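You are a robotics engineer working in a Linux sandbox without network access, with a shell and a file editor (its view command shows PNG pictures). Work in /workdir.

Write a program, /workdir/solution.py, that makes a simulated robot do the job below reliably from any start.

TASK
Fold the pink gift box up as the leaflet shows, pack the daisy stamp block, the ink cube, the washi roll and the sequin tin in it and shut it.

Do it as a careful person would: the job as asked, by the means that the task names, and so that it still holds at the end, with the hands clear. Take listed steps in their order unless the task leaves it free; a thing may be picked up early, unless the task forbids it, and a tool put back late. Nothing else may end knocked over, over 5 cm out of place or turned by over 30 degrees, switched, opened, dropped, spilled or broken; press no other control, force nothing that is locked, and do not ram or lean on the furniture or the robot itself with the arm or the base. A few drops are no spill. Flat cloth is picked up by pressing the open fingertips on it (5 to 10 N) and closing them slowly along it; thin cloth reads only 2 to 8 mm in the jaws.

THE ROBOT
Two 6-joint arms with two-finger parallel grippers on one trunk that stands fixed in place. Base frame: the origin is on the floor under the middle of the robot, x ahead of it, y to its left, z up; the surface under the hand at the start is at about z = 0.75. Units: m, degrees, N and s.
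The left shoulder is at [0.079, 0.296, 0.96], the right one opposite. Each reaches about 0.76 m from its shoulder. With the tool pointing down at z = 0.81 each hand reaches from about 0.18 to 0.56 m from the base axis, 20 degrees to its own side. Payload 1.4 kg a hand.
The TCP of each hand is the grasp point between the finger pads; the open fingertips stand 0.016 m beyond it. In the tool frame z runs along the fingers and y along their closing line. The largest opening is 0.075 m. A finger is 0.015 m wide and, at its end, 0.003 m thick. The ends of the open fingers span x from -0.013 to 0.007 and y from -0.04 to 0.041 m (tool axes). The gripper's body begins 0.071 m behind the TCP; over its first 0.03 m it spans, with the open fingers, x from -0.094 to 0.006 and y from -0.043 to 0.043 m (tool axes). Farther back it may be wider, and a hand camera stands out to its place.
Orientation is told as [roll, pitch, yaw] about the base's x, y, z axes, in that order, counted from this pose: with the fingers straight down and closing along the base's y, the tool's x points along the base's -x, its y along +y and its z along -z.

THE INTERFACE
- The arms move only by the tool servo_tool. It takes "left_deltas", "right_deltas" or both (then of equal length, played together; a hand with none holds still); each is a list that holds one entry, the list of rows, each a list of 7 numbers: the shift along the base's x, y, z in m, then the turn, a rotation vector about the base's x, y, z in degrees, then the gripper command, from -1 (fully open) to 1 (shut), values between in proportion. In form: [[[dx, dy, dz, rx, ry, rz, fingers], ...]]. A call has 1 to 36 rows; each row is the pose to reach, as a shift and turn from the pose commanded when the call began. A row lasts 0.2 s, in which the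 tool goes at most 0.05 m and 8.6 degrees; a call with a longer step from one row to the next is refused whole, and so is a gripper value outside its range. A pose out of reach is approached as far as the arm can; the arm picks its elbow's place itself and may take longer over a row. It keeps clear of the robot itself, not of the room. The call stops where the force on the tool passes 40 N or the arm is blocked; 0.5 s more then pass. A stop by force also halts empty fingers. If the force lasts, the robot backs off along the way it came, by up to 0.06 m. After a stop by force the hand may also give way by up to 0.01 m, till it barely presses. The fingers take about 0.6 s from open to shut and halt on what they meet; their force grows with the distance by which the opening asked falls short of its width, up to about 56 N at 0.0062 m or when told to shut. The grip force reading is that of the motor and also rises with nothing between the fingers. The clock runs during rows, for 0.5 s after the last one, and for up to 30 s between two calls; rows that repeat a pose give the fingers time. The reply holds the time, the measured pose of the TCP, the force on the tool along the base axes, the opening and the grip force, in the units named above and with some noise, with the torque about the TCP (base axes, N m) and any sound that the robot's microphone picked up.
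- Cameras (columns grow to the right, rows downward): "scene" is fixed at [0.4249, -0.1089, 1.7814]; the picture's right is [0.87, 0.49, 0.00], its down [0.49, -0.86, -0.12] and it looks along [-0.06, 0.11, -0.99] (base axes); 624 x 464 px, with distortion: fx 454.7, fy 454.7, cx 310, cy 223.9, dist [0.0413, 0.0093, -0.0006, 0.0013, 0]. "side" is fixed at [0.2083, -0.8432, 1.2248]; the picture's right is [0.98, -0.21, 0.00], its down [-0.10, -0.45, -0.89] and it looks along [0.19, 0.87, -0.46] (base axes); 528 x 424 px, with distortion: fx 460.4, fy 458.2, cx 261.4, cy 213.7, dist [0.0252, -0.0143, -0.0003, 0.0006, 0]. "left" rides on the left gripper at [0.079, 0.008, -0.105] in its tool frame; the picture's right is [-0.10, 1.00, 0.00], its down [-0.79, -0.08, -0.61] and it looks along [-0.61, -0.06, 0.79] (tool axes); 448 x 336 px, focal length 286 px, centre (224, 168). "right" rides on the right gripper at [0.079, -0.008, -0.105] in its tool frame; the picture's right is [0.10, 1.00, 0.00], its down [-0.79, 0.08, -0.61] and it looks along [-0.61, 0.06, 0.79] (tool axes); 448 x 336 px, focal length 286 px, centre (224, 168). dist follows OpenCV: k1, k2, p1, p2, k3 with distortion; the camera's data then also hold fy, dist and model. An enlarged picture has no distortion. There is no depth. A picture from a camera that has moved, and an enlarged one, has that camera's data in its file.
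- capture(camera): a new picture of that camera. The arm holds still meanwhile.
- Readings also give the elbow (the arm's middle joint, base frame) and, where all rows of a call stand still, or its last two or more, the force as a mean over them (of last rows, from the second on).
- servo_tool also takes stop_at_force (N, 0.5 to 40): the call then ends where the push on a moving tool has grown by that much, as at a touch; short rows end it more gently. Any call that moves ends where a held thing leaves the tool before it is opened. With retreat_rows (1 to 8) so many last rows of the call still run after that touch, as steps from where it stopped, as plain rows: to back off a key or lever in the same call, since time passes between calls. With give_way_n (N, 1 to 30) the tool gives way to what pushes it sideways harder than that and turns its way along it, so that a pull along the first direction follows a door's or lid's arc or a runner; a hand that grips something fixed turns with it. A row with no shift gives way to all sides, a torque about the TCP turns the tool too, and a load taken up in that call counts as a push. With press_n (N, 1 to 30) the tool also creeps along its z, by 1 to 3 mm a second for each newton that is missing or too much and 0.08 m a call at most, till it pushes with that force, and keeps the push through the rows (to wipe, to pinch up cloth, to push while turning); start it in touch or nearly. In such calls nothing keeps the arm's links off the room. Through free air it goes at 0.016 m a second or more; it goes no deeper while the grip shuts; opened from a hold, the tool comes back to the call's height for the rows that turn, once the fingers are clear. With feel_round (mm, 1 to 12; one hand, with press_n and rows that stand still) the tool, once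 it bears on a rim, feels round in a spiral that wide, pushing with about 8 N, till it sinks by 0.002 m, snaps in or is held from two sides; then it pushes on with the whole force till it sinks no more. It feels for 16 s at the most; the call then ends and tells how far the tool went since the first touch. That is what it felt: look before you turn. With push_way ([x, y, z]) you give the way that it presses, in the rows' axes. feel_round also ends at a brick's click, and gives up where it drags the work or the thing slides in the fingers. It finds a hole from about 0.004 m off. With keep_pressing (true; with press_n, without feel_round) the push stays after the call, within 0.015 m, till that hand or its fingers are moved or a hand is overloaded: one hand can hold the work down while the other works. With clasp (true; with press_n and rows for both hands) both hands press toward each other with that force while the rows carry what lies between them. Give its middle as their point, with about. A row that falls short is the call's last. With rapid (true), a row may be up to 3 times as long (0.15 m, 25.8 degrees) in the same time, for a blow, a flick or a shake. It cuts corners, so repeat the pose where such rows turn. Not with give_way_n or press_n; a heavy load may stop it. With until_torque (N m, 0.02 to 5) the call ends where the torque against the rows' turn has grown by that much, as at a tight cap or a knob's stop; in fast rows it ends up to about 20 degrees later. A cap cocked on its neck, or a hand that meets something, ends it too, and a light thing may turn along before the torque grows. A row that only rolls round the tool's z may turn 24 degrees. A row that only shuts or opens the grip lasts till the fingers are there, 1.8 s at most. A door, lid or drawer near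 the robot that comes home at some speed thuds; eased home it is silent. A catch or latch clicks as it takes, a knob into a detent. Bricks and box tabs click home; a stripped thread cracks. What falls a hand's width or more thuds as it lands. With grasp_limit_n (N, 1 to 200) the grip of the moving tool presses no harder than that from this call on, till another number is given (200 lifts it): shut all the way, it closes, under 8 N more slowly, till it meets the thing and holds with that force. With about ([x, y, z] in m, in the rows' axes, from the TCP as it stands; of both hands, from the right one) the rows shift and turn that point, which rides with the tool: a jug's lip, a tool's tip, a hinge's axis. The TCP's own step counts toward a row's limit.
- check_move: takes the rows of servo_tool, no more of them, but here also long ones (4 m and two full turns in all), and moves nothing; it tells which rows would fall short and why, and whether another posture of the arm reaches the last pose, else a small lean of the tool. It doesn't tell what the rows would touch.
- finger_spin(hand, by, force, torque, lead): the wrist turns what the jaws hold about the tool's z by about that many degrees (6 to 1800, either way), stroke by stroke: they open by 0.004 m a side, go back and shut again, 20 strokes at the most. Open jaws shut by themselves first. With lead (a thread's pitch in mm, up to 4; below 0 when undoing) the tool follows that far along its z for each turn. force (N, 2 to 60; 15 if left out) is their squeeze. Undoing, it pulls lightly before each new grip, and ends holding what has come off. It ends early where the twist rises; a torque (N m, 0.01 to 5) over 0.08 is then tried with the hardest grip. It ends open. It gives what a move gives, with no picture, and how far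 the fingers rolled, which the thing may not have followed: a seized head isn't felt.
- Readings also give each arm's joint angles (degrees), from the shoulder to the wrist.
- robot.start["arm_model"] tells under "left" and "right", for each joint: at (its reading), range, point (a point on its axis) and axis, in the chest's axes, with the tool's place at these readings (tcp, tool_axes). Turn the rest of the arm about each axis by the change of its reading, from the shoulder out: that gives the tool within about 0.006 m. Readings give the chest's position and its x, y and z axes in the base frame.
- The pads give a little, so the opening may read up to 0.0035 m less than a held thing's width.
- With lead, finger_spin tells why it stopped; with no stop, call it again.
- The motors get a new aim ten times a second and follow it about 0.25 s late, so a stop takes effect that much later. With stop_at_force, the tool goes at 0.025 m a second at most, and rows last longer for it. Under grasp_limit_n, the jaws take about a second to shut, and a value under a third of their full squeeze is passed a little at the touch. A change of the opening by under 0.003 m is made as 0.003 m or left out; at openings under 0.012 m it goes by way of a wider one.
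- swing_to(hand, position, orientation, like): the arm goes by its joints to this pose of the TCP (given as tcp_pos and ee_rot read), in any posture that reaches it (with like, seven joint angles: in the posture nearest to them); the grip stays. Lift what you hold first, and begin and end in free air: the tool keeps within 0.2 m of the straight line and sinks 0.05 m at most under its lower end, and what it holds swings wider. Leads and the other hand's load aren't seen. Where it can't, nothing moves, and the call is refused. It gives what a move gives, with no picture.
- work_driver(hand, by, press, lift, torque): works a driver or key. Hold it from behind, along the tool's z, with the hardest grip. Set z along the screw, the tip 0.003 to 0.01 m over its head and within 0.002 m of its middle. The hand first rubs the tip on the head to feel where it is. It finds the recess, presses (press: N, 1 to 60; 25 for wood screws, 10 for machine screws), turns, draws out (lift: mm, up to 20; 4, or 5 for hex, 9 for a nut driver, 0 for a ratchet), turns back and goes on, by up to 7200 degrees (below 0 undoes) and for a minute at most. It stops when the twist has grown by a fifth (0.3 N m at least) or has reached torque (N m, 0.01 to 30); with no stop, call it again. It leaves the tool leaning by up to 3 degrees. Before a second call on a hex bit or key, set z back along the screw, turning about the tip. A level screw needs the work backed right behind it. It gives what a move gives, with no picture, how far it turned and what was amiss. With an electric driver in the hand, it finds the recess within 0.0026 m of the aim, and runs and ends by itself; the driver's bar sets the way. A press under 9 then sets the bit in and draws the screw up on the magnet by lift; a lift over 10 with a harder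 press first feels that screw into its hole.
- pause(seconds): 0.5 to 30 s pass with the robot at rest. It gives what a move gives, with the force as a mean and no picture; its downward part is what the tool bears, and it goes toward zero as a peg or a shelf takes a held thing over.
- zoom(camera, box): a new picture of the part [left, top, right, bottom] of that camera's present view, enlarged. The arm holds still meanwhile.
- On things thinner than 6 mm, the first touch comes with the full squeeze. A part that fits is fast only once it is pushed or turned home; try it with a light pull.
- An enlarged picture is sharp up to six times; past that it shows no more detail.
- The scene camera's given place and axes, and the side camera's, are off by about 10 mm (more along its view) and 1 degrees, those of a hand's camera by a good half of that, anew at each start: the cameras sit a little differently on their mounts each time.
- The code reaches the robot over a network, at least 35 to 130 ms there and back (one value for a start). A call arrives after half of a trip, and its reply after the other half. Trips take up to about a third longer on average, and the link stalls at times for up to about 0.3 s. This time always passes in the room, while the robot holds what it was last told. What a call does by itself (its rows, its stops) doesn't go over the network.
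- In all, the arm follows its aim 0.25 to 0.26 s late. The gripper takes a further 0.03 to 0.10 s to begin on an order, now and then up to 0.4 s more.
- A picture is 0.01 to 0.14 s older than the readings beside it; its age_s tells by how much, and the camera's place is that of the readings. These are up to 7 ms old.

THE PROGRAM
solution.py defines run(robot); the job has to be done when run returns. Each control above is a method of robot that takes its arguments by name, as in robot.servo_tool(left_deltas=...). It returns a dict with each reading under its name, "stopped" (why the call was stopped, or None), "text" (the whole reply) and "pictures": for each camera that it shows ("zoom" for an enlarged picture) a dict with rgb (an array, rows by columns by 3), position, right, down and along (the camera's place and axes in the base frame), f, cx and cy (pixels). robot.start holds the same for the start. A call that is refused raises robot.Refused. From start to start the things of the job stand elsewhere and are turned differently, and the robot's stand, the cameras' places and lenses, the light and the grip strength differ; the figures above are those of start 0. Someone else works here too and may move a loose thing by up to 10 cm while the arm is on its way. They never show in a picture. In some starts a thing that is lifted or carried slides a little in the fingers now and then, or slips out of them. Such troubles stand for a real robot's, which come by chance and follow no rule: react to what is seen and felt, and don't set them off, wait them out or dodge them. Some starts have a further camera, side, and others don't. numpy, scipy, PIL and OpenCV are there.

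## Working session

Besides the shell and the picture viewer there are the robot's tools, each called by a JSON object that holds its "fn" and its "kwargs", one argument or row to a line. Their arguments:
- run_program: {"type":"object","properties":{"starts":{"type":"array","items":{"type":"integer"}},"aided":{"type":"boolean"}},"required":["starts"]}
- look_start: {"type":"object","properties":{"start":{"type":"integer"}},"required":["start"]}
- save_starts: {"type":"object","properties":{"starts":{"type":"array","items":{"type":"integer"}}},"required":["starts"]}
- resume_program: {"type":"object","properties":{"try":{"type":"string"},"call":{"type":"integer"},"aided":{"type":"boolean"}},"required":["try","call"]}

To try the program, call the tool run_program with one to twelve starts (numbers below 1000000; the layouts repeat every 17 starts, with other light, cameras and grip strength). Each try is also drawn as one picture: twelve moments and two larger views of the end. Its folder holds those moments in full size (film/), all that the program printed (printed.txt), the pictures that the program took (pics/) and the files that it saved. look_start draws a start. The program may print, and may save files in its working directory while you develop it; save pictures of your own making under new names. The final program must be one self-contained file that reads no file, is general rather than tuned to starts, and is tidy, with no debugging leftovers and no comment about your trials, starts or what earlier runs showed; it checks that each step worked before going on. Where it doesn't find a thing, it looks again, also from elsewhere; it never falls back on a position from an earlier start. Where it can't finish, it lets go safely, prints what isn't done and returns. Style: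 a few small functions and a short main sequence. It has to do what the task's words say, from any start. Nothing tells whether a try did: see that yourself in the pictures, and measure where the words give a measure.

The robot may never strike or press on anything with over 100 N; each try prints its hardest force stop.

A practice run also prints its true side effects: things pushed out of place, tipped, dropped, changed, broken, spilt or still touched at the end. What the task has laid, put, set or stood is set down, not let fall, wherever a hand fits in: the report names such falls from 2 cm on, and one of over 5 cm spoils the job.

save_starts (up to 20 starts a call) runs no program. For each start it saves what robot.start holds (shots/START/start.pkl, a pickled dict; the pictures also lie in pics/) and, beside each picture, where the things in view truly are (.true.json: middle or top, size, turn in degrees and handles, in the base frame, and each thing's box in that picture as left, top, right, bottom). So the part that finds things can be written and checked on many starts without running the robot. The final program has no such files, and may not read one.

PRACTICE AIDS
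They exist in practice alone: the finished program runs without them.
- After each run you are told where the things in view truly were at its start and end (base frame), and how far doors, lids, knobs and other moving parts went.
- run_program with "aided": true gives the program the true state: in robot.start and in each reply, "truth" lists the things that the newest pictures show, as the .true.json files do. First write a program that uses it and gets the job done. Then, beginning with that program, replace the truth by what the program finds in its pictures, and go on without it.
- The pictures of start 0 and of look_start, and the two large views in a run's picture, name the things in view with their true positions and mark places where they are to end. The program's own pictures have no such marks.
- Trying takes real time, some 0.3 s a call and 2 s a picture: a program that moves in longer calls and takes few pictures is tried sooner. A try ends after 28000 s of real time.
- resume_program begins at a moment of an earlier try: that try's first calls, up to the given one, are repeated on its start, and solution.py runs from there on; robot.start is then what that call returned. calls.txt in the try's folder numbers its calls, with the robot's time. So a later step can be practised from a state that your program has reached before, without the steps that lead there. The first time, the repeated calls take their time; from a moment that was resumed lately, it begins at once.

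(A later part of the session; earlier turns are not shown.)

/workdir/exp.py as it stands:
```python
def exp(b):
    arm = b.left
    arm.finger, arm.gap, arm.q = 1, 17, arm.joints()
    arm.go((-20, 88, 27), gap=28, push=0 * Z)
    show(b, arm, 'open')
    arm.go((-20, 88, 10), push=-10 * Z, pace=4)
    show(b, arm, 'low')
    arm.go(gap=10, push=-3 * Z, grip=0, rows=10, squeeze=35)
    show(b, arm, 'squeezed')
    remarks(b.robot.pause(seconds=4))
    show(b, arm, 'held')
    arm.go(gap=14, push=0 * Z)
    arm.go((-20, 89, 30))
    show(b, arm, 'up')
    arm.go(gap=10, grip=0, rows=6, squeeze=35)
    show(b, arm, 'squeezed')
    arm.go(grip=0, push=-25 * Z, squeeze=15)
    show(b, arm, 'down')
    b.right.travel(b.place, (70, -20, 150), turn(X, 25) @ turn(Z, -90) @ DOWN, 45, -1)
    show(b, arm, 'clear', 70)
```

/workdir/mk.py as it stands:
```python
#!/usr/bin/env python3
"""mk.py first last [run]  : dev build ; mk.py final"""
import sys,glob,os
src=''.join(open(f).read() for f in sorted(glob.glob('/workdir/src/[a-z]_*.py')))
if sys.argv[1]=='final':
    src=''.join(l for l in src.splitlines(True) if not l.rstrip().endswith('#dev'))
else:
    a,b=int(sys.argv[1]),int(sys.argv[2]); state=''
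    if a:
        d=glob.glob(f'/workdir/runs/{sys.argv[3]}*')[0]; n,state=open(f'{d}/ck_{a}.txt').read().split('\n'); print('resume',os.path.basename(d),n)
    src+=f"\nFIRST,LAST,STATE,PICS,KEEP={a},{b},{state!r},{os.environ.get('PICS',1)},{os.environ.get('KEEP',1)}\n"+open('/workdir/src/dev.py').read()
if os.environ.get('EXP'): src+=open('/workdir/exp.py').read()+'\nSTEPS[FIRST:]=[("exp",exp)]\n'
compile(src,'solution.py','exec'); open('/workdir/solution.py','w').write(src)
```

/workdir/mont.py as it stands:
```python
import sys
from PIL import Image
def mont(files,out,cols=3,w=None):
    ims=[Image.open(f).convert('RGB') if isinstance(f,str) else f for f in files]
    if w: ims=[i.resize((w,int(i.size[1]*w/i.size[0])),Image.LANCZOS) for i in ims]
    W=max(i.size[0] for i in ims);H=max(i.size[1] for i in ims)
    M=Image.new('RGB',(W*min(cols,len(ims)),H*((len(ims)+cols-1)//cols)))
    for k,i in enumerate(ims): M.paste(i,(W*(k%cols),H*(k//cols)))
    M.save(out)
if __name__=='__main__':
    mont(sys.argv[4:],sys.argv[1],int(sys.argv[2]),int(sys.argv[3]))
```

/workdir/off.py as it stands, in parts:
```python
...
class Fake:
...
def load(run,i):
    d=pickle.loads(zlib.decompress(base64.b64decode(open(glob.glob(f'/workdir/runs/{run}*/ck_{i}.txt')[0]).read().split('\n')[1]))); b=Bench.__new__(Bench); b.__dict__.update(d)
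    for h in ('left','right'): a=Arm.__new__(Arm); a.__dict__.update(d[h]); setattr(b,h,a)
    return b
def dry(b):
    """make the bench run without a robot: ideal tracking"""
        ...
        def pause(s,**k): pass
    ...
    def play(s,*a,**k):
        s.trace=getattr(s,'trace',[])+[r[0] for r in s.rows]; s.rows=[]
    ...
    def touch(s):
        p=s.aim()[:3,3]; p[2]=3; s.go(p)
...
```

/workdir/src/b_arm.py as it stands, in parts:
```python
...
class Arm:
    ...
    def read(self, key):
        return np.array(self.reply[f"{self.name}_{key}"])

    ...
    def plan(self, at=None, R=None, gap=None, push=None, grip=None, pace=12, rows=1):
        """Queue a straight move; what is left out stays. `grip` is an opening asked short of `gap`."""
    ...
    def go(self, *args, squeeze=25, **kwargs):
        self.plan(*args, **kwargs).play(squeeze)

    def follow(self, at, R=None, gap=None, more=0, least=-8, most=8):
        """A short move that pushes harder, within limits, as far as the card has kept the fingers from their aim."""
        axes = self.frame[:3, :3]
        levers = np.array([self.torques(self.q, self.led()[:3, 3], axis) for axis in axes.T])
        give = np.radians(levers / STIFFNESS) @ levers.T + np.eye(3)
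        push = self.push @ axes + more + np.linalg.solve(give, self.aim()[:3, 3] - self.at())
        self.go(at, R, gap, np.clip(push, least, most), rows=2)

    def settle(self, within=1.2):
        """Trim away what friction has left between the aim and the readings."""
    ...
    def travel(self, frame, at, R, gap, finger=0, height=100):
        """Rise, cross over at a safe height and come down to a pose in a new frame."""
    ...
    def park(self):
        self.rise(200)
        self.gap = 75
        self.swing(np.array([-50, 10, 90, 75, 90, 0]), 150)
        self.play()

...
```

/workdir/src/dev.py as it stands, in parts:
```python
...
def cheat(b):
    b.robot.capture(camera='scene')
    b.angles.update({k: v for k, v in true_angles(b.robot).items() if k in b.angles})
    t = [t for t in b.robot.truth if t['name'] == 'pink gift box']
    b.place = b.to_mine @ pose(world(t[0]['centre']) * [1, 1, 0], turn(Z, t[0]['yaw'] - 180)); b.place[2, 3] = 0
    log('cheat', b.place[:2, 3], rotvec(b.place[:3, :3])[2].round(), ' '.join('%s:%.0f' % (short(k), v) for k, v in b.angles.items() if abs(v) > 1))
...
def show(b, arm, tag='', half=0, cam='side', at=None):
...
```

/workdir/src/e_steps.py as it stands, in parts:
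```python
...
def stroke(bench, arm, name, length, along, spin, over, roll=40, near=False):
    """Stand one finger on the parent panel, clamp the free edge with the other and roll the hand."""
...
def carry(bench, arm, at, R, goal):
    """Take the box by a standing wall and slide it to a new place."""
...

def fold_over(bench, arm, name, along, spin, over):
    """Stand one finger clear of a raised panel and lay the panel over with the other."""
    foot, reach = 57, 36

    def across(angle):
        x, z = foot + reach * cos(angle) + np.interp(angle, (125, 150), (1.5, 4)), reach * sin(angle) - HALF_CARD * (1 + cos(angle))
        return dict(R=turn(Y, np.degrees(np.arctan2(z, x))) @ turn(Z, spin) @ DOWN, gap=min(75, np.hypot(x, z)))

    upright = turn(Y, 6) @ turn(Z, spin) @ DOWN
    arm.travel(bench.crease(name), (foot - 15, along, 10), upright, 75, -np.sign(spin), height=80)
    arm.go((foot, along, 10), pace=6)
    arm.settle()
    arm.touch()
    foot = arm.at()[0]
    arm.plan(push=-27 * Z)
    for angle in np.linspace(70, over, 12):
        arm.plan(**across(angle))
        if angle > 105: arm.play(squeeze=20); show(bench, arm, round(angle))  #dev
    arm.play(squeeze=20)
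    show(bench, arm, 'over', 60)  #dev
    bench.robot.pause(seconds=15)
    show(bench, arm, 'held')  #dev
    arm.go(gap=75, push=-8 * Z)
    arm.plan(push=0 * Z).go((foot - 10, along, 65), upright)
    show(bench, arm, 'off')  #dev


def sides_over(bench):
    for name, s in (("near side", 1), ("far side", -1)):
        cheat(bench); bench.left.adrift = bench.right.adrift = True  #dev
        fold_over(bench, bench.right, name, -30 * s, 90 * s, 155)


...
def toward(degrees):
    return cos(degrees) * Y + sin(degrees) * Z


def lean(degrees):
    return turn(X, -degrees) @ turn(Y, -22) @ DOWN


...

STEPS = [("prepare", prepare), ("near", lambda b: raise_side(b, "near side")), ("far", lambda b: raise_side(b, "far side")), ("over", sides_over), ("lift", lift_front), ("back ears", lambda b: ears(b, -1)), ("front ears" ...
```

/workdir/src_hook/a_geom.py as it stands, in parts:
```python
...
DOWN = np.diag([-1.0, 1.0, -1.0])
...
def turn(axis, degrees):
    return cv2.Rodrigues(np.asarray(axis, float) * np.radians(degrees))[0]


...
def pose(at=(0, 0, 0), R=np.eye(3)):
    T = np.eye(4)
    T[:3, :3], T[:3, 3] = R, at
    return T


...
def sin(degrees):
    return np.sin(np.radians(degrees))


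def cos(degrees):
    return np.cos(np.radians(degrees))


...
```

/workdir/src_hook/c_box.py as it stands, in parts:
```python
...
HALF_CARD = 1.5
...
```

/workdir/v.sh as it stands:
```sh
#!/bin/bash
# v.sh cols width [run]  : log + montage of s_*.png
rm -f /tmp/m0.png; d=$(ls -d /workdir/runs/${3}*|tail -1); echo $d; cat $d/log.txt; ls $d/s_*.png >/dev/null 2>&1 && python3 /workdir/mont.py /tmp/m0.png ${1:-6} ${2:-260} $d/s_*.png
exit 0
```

```bash
cd /workdir && cat runs/061*/rows.txt; tail -22 runs/060*/rows.txt; tail -5 runs/061*/calls.txt | cut -c1-300
```

```text
342 left 698.1 stopped in row 2 (left hand): the force on the tool passed its limit at 46 N (the readings are from after the stop); the commanded pose is now the measured one 
 [[  3.6 -20.1   2.3  -2.9  -0.3   0.4   0.5]
 [ 16.7 -36.7  21.2  -6.1  -3.    0.4   0.4]
 [ 29.3 -52.2  41.7  -9.3  -5.7   0.4   0.4]
 [ 41.2 -66.   63.7 -12.5  -8.6   0.4   0.3]
 [ 51.2 -78.9  89.9 -16.1 -11.5   0.5   0.3]
 [ 61.3 -91.8 116.1 -19.8 -14.3   0.5   0.3]] 
 [0.3812, -0.1701, 0.7799] [-5.6, -23.8, -7.9] [56.6, 68.1, 0.0, 44.9, 46.7, 103.7, 45.0] [2.6, -2.4, 3.9]
343 right 699.2 None 
 [[-12.5 -17.  -27.9  -6.    1.5   1.6   0.9]
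 [-25.1 -34.  -55.7 -12.1   2.9   3.2   0.9]] 
 [0.3752, -0.2722, 0.7655] [22.4, 2.0, -13.5] [-7.4, 36.1, 0.0, 113.6, 29.7, 67.5, 6.6] [1.9, 0.3, 32.5]
 [0.377, -0.2715, 0.7656] [22.3, 2.1, -13.5] [-7.2, 36.4, 0.0, 113.1, 30.0, 67.6, 6.7] [-1.9, -1.2, 30.7]
338 left 687.7 None 
 [[ -5.5  -4.2 -35.3   1.3   0.3  -0.4   0.3]] 
 [0.3866, -0.1733, 0.8046] [-4.6, -26.6, -7.9] [57.2, 67.1, 0.0, 41.5, 49.9, 106.6, 45.0] [-3.3, 7.7, 7.0]
339 left 690.3 None 
 [[ 4.5 -1.7 18.5 -1.9 -1.1  0.1  1. ]
 [ 4.8  3.4 15.3 -1.1 -0.6  0.3  1. ]
 [ 5.   8.5 12.1 -0.4 -0.1  0.4  1. ]
 [ 3.9 12.7  9.   0.4  0.4  0.4  1. ]
 [ 2.2 16.5  6.   1.1  0.9  0.3  1. ]
 [ 0.5 20.4  3.   1.8  1.5  0.3  1. ]
 [-1.2 24.2  0.1  2.5  2.   0.2  1. ]
 [-2.9 28.1 -2.7  3.2  2.5  0.2  1. ]
 [-4.7 32.  -5.5  4.   3.1  0.1  1. ]
 [-6.5 35.8 -8.2  4.7  3.6  0.   1. ]] 
 [0.389, -0.1676, 0.8039] [-5.2, -26.8, -7.2] [56.6, 64.8, 0.0, 46.3, 46.8, 106.3, 44.9] [1.0, -3.5, 10.2]
341 left 697.2 None 
 [[-10.2  13.  -18.5   3.1   2.5  -0.2   1. ]
 [-20.8  26.6 -35.9   6.2   5.1  -0.4   1. ]
 [-31.7  40.7 -51.9   9.3   7.7  -0.6   1. ]
 [-42.9  55.2 -66.7  12.4  10.2  -0.7   1. ]] 
 [0.3834, -0.1652, 0.7965] [-4.8, -25.2, -7.8] [56.6, 65.2, 0.0, 46.9, 47.1, 105.4, 44.9] [-1.5, -0.1, 22.0]
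339 690.3 s servo_tool
340 695.8 s pause
341 697.2 s servo_tool
342 698.1 s servo_tool
343 699.2 s servo_tool
```

```bash
cd /workdir; sed -i 's/    arm.go((-20, 88, 27), gap=28, push=0 \* Z)/    arm.go(push=0 * Z, grip=0, squeeze=15); arm.go((-20, 88, 27), gap=28)/' exp.py; EXP=1 ./mk.py 9 9 060
```

```text
resume 060_start9 341
```

{"fn": "resume_program", "kwargs": {
  "try": "060_start9",
  "call": 341,
  "aided": true
}}

```text
start 9: the program ran to its end; ended at 723 s after 13 calls; force stops 0; side effects: kit box front is still touched; kit box inner is still touched; picture: runs/062_start9/film.png
truly, at the start (base frame, m): pink gift box middle [0.398, -0.153, 0.751], turned -177.0 degrees; daisy stamp block middle [0.499, 0.195, 0.768], turned -88.0 degrees; pink gift box inside top [0.398, -0.155, 0.753], turned -177.0 degrees; ink cube middle [0.497, 0.115, 0.768], turned -98.0 degrees; washi roll middle [0.409, 0.198, 0.768], turned 88.0 degrees; sequin tin middle [0.407, 0.118, 0.767], turned -82.0 degrees; order board middle [0.453, 0.156, 0.754], turned -92.0 degrees; pink gift box right front ear middle [0.272, -0.047, 0.751], turned to -0.0 degrees (shut 90.0, open 0.0); pink gift box right side middle [0.278, -0.16, 0.751], turned to 0.0 degrees (shut 90.0, open 0.0); pink gift box front wall middle [0.392, -0.043, 0.751], turned to -0.0 degrees (shut 90.0, open 0.0); pink gift box wall top middle [0.391, -0.015, 0.751], turned to -0.0 degrees (shut 90.0, open 0.0); pink gift box inner wall middle [0.389, 0.012, 0.751], turned to 0.0 degrees (shut 90.0, open 0.0); pink gift box right back ear middle [0.284, -0.27, 0.751], turned to 0.0 degrees (shut 90.0, open 0.0); pink gift box back wall middle [0.404, -0.264, 0.751],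 turned to -0.0 degrees (shut 90.0, open 0.0); pink gift box left front ear middle [0.513, -0.035, 0.751], turned to -0.0 degrees (shut 90.0, open 0.0); pink gift box left side middle [0.519, -0.147, 0.751], turned to 0.0 degrees (shut 90.0, open 0.0)
truly, at the end (base frame, m): pink gift box middle [0.407, -0.227, 0.752], turned 169.0 degrees; daisy stamp block middle [0.499, 0.195, 0.768], turned -88.0 degrees; pink gift box inside top [0.406, -0.229, 0.753], turned 169.0 degrees; ink cube middle [0.497, 0.115, 0.768], turned -98.0 degrees; washi roll middle [0.409, 0.198, 0.768], turned 88.0 degrees; sequin tin middle [0.407, 0.118, 0.767], turned -82.0 degrees; pink gift box front wall middle [0.423, -0.142, 0.776], turned to 89.6 degrees (shut 90.0, open 0.0); pink gift box inner wall middle [0.422, -0.148, 0.777], turned to 98.9 degrees (shut 90.0, open 0.0); pink gift box right front ear middle [0.357, -0.132, 0.776], turned to 89.6 degrees (shut 90.0, open 0.0); pink gift box wall top middle [0.423, -0.145, 0.8], turned to 81.6 degrees (shut 90.0, open 0.0); pink gift box left front ear middle [0.489, -0.158, 0.776], turned to 89.6 degrees (shut 90.0, open 0.0); pink gift box right side middle [0.312, -0.208, 0.776], turned to 89.6 degrees (shut 90.0, open 0.0); pink gift box left side middle [0.502, -0.246, 0.776], turned to 88.9 degrees (shut 90.0, open 0.0); pink gift box left back ear middle [0.459, -0.324, 0.777], turned to 86.3 degrees (shut 90.0, open 0.0); pink gift box right back ear middle [0.322, -0.297, 0.776], turned to 86.7 degrees (shut 90.0, open 0.0); pink gift box back wall middle [0.386, -0.336, 0.752], turned to -0.4 degrees (shut 90.0, open 0.0)
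truly, parts that move: pink gift box right front ear turns from 90 (shut) to 0 (open) degrees: -0 at the start, -0 to 89.6 on the way, 89.6 at the end; pink gift box right side turns from 90 (shut) to 0 (open) degrees: 0 at the start, 0 to 90.5 on the way, 89.6 at the end; pink gift box front wall turns from 90 (shut) to 0 (open) degrees: -0 at the start, -0 to 89.6 on the way, 89.6 at the end; pink gift box wall top turns from 90 (shut) to 0 (open) degrees: -0 at the start, -0 to 96.7 on the way, 81.6 at the end; pink gift box inner wall turns from 90 (shut) to 0 (open) degrees: 0 at the start, 0 to 103.7 on the way, 98.9 at the end; pink gift box right back ear turns from 90 (shut) to 0 (open) degrees: 0 at the start, 0 to 86.7 on the way, 86.7 at the end; pink gift box back wall turns from 90 (shut) to 0 (open) degrees: -0 at the start, -0.4 to -0 on the way, -0.4 at the end; pink gift box left front ear turns from 90 (shut) to 0 (open) degrees: -0 at the start, -0 to 89.6 on the way, 89.6 at the end
```

```bash
cd /workdir && ./v.sh 2 600
```

```text
/workdir/runs/062_start9
open l [-21  88  27] e [ 0 -1  1] F [-2  3  3] Ty-0.0 o28/1 box [ 0 -1  0  0  0] fbe:86 fs:89 front:88 inner:50 nbe:87 nfe:90 ns:90 top:92
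low l [-23  85   2] e [-3 -3 -8] F [-2  3 16] Ty0.0 o28/0 box [ 0 -1  0  0  0] inner:61 top:97
squeezed l [-23  84   4] e [-3 -4 -6] F [1 0 4] Ty-0.0 o13/26 box [ 0 -1  0  0  0] front:89 inner:104 top:70
held l [-23  84   4] e [-3 -4 -6] F [1 0 4] Ty-0.0 o13/26 box [ 0 -1  0  0  0] inner:101 top:79
TEXT ['heard: click, click']
up l [-25  90  11] e [ -5   1 -19] F [ 0 -1 -2] Ty-0.1 o14/0 box [ 0 -1  0  0  0] inner:99 top:80
squeezed l [-24  88  12] e [ -4  -1 -18] F [ 6 -5  0] Ty0.5 o9/36 box [ 0 -1  0  0  0] 
down l [-25  82  10] e [ -5  -7 -20] F [ 2 -3 20] Ty-0.1 o9/36 box [ 0 -1  0  0  0] 
clear l [-25  83  10] e [ -5  -6 -20] F [ 1 -1 22] Ty-0.4 o9/35 box [0 0 1 0 0] top:82
== done 9 exp call 354 sim 723 real 44
```

```bash
cd /workdir
python3 - <<'EOF'
p='src/e_steps.py'; s=open(p).read()
s=s.replace("    foot, reach = 57, 36\n","    foot = min(57, 70 - length * cos(bench.angles[name]))\n    reach = 0.63 * foot\n")
s=s.replace("def fold_over(bench, arm, name, along, spin, over)","def fold_over(bench, arm, name, length, along, spin, over)").replace("name, -30 * s, 90 * s, 155)","name, 48, -30 * s, 90 * s, 155)")
s=s.replace("        if angle > 105: arm.play(squeeze=20); show(bench, arm, round(angle))  #dev\n","").replace("np.linspace(70, over, 12)","np.linspace(bench.angles[name] - 5, over, 14)")
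a=s.index("STEPS =")
s=s[:a]+'''def lid_flaps(bench):
    arm = bench.right
    bench.left.go(push=0 * Z, grip=0, squeeze=15); bench.left.finger = 0; bench.left.go(gap=40); bench.left.park(); cheat(bench)  #dev
    carry(bench, arm, (-96.5, -20, 25), turn(Z, 90) @ DOWN, pose((395, -200, 0))); arm.near = False
    for name, s in (("near wing", 1), ("far wing", -1)):
        for _ in range(2):
            cheat(bench)  #dev
            stroke(bench, arm, name, 39.7, -225 * s, -90 * s, 0)
        cheat(bench)  #dev
        fold_over(bench, arm, name, 39.7, -225 * s, -90 * s, 163)
    for _ in range(2):
        cheat(bench)  #dev
        stroke(bench, arm, "flap", 39, 15, -90, 0)
    cheat(bench)  #dev


def hold_front(bench):
    arm = bench.left
    arm.travel(bench.place, (0, 82, 62), lean(45), 40, -1)
    arm.settle()
    arm.touch()
    arm.go(push=-12 * Z)
    show(bench, arm, 'hold', 70)  #dev


def on_lid(back, lid, along, under=0):
    """A point of the lid, so far along from its hinge and under its middle plane."""
    out = 180 - back - lid
    return HALF_CARD * Z - 86.5 * Y + 48.2 * toward(180 - back) + along * toward(out) + under * toward(out - 90)


def raise_back(bench):
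    arm, flap = bench.right, bench.angles["flap"]
    hold_front(bench)

    def grip(back, depth=20):
        return (on_lid(back, 0, 162.8 + depth * cos(flap), depth * sin(flap)),
                turn(X, 85 - flap - 0.8 * back) @ DOWN)

    arm.travel(bench.place, *grip(0, 50), 30)
    arm.go(*grip(0))
    arm.settle(2)
    arm.go(gap=3, grip=0, rows=4, squeeze=20)
    show(bench, arm, 'took', 70)  #dev
    for back in range(10, 91, 10):
        arm.plan(*grip(back), push=1.2 * toward(90 - back), grip=0)
    arm.play(squeeze=20)
    show(bench, arm, 'up', 200)  #dev
    bench.robot.pause(seconds=12)
    for back in (80, 70, 60, 52):
        arm.plan(*grip(back), push=0 * Z, grip=0)
    arm.play(squeeze=20)
    arm.plan(gap=30).go(*grip(52, 60))
    show(bench, arm, 'off')  #dev


def shut_lid(bench):
    left, right = bench.left, bench.right
    cheat(bench)  #dev
    first = bench.angles["back"]
    right.travel(bench.place, on_lid(first, 0, 200, -30), turn(X, 55) @ DOWN, 0, 1, height=230)
    right.go(on_lid(first, 0, 140, -15))
    for back in np.linspace(first, 90, 5):
        right.plan(on_lid(back, 0, np.interp(back, (65, 90), (140, 100)), -2), push=toward(90 - back))
    right.play()
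    show(bench, right, 'upright')  #dev
    before = 1.0 * Y
    for lid in range(6, 61, 6):
        push = 2 * toward(-lid)
        right.follow(on_lid(90, lid, 90, -2), turn(X, 55 - lid / 3) @ DOWN, more=push - before, least=(-1, -1, -6), most=(1, 3.5, 1))
        before = push
        show(bench, right, lid, 150 * (lid == 60))  #dev
    left.plan(push=0 * Z).plan((0, 130, 80)).go((0, 130, 165), lean(10), 60)
    show(bench, left, 'let go')  #dev
    left.plan(on_lid(90, 50, 145, -2)).go(on_lid(90, 65, 145, -2), push=-1 * Z, pace=6)
    show(bench, left, 'on lid')  #dev
    right.plan(push=0 * Z).plan(on_lid(90, 60, 80, -30)).plan((0, -125, 70), turn(X, 10) @ DOWN)
    right.go((-15, -125, 10), DOWN)
    right.go((-15, -103, 8), pace=5)
    right.settle()
    right.touch()
    right.go(push=-27 * Z)
    show(bench, right, 'backstop', 150)  #dev
    left.finger, before = 1, -1 * Z
    for lid, flap in [(65, flap) for flap in range(45, 106, 10)] + [(lid, 107) for lid in range(68, 81, 3)]:
        tip = on_lid(90, lid, 164.3 + 23 * cos(flap), 23 * sin(flap))
        _, y, z = on_lid(90, lid, 143, -2) - tip
        push = -np.interp(flap, (45, 95), (0, 6.5)) * toward(90 - lid) - 2 * Z
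        left.follow(tip, lean(np.degrees(np.arctan2(z, -y))), np.hypot(y, z), push - before, least=(-1, -9, -8), most=(1, 0, 1))
        before = push
        show(bench, left, (lid, flap), 100 * (lid in (68, 80)))  #dev
    left.finger = -1
    left.go(gap=60, R=lean(10), push=-3 * Z)
    show(bench, left, 'released')  #dev
    left.go(on_lid(90, 90, 143, -2), push=-10 * Z, pace=5)
    show(bench, left, 'pressed')  #dev
    remarks(bench.robot.pause(seconds=15))
    right.park()
    left.park()
    show(bench, left, 'end', 150, at=(0, 0, 30))  #dev


'''+s[a:].replace('("front", roll_front)','("front", roll_front), ("latch", None), ("flaps", lid_flaps), ("back", raise_back), ("shut", shut_lid)')
open(p,'w').write(s)
EOF
./mk.py 10 12 062; python3 - <<'EOF'
exec(open('off.py').read())
b=dry(load('062',10)); b.place=pose((395,-200,0)); b.angles['flap']=50
remarks=lambda r:None
b.right.near=False
for f in (lid_flaps,raise_back,shut_lid):
    b.angles['back']=0 if f!=shut_lid else 50
    try: f(b); print('ok')
    except Exception as e: import traceback; print(traceback.format_exc()[-600:])
EOF
```

```text
resume 062_start9 354Traceback (most recent call last):
  File "<stdin>", line 1, in <module>
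  File "<string>", line 2, in <module>
  File "<string>", line 789
    def lift_top(bench):
    ^^^
IndentationError: expected an indented block after function definition on line 786
```

```bash
cd /workdir && ls && cat mk.py && cat v.sh && wc -l src/*.py
```

```text
exp.py
kin.py
kin2.py
lib0.py
lib1.py
mk.py
mont.py
off.py
pics
runs
shots
solution.py
src
src_hook
start0
v.sh
vis0.py
#!/usr/bin/env python3
"""mk.py first last [run]  : dev build ; mk.py final"""
import sys,glob,os
src=''.join(open(f).read() for f in sorted(glob.glob('/workdir/src/[a-z]_*.py')))
if sys.argv[1]=='final':
    src=''.join(l for l in src.splitlines(True) if not l.rstrip().endswith('#dev'))
else:
    a,b=int(sys.argv[1]),int(sys.argv[2]); state=''
    if a:
        d=glob.glob(f'/workdir/runs/{sys.argv[3]}*')[0]; n,state=open(f'{d}/ck_{a}.txt').read().split('\n'); print('resume',os.path.basename(d),n)
    src+=f"\nFIRST,LAST,STATE,PICS,KEEP={a},{b},{state!r},{os.environ.get('PICS',1)},{os.environ.get('KEEP',1)}\n"+open('/workdir/src/dev.py').read()
if os.environ.get('EXP'): src+=open('/workdir/exp.py').read()+'\nSTEPS[FIRST:]=[("exp",exp)]\n'
compile(src,'solution.py','exec'); open('/workdir/solution.py','w').write(src)
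#!/bin/bash
# v.sh cols width [run]  : log + montage of s_*.png
rm -f /tmp/m0.png; d=$(ls -d /workdir/runs/${3}*|tail -1); echo $d; cat $d/log.txt; ls $d/s_*.png >/dev/null 2>&1 && python3 /workdir/mont.py /tmp/m0.png ${1:-6} ${2:-260} $d/s_*.png
exit 0
   74 src/a_geom.py
  256 src/b_arm.py
   69 src/c_box.py
  233 src/d_eye.py
   71 src/dev.py
  336 src/e_steps.py
 1039 total
```

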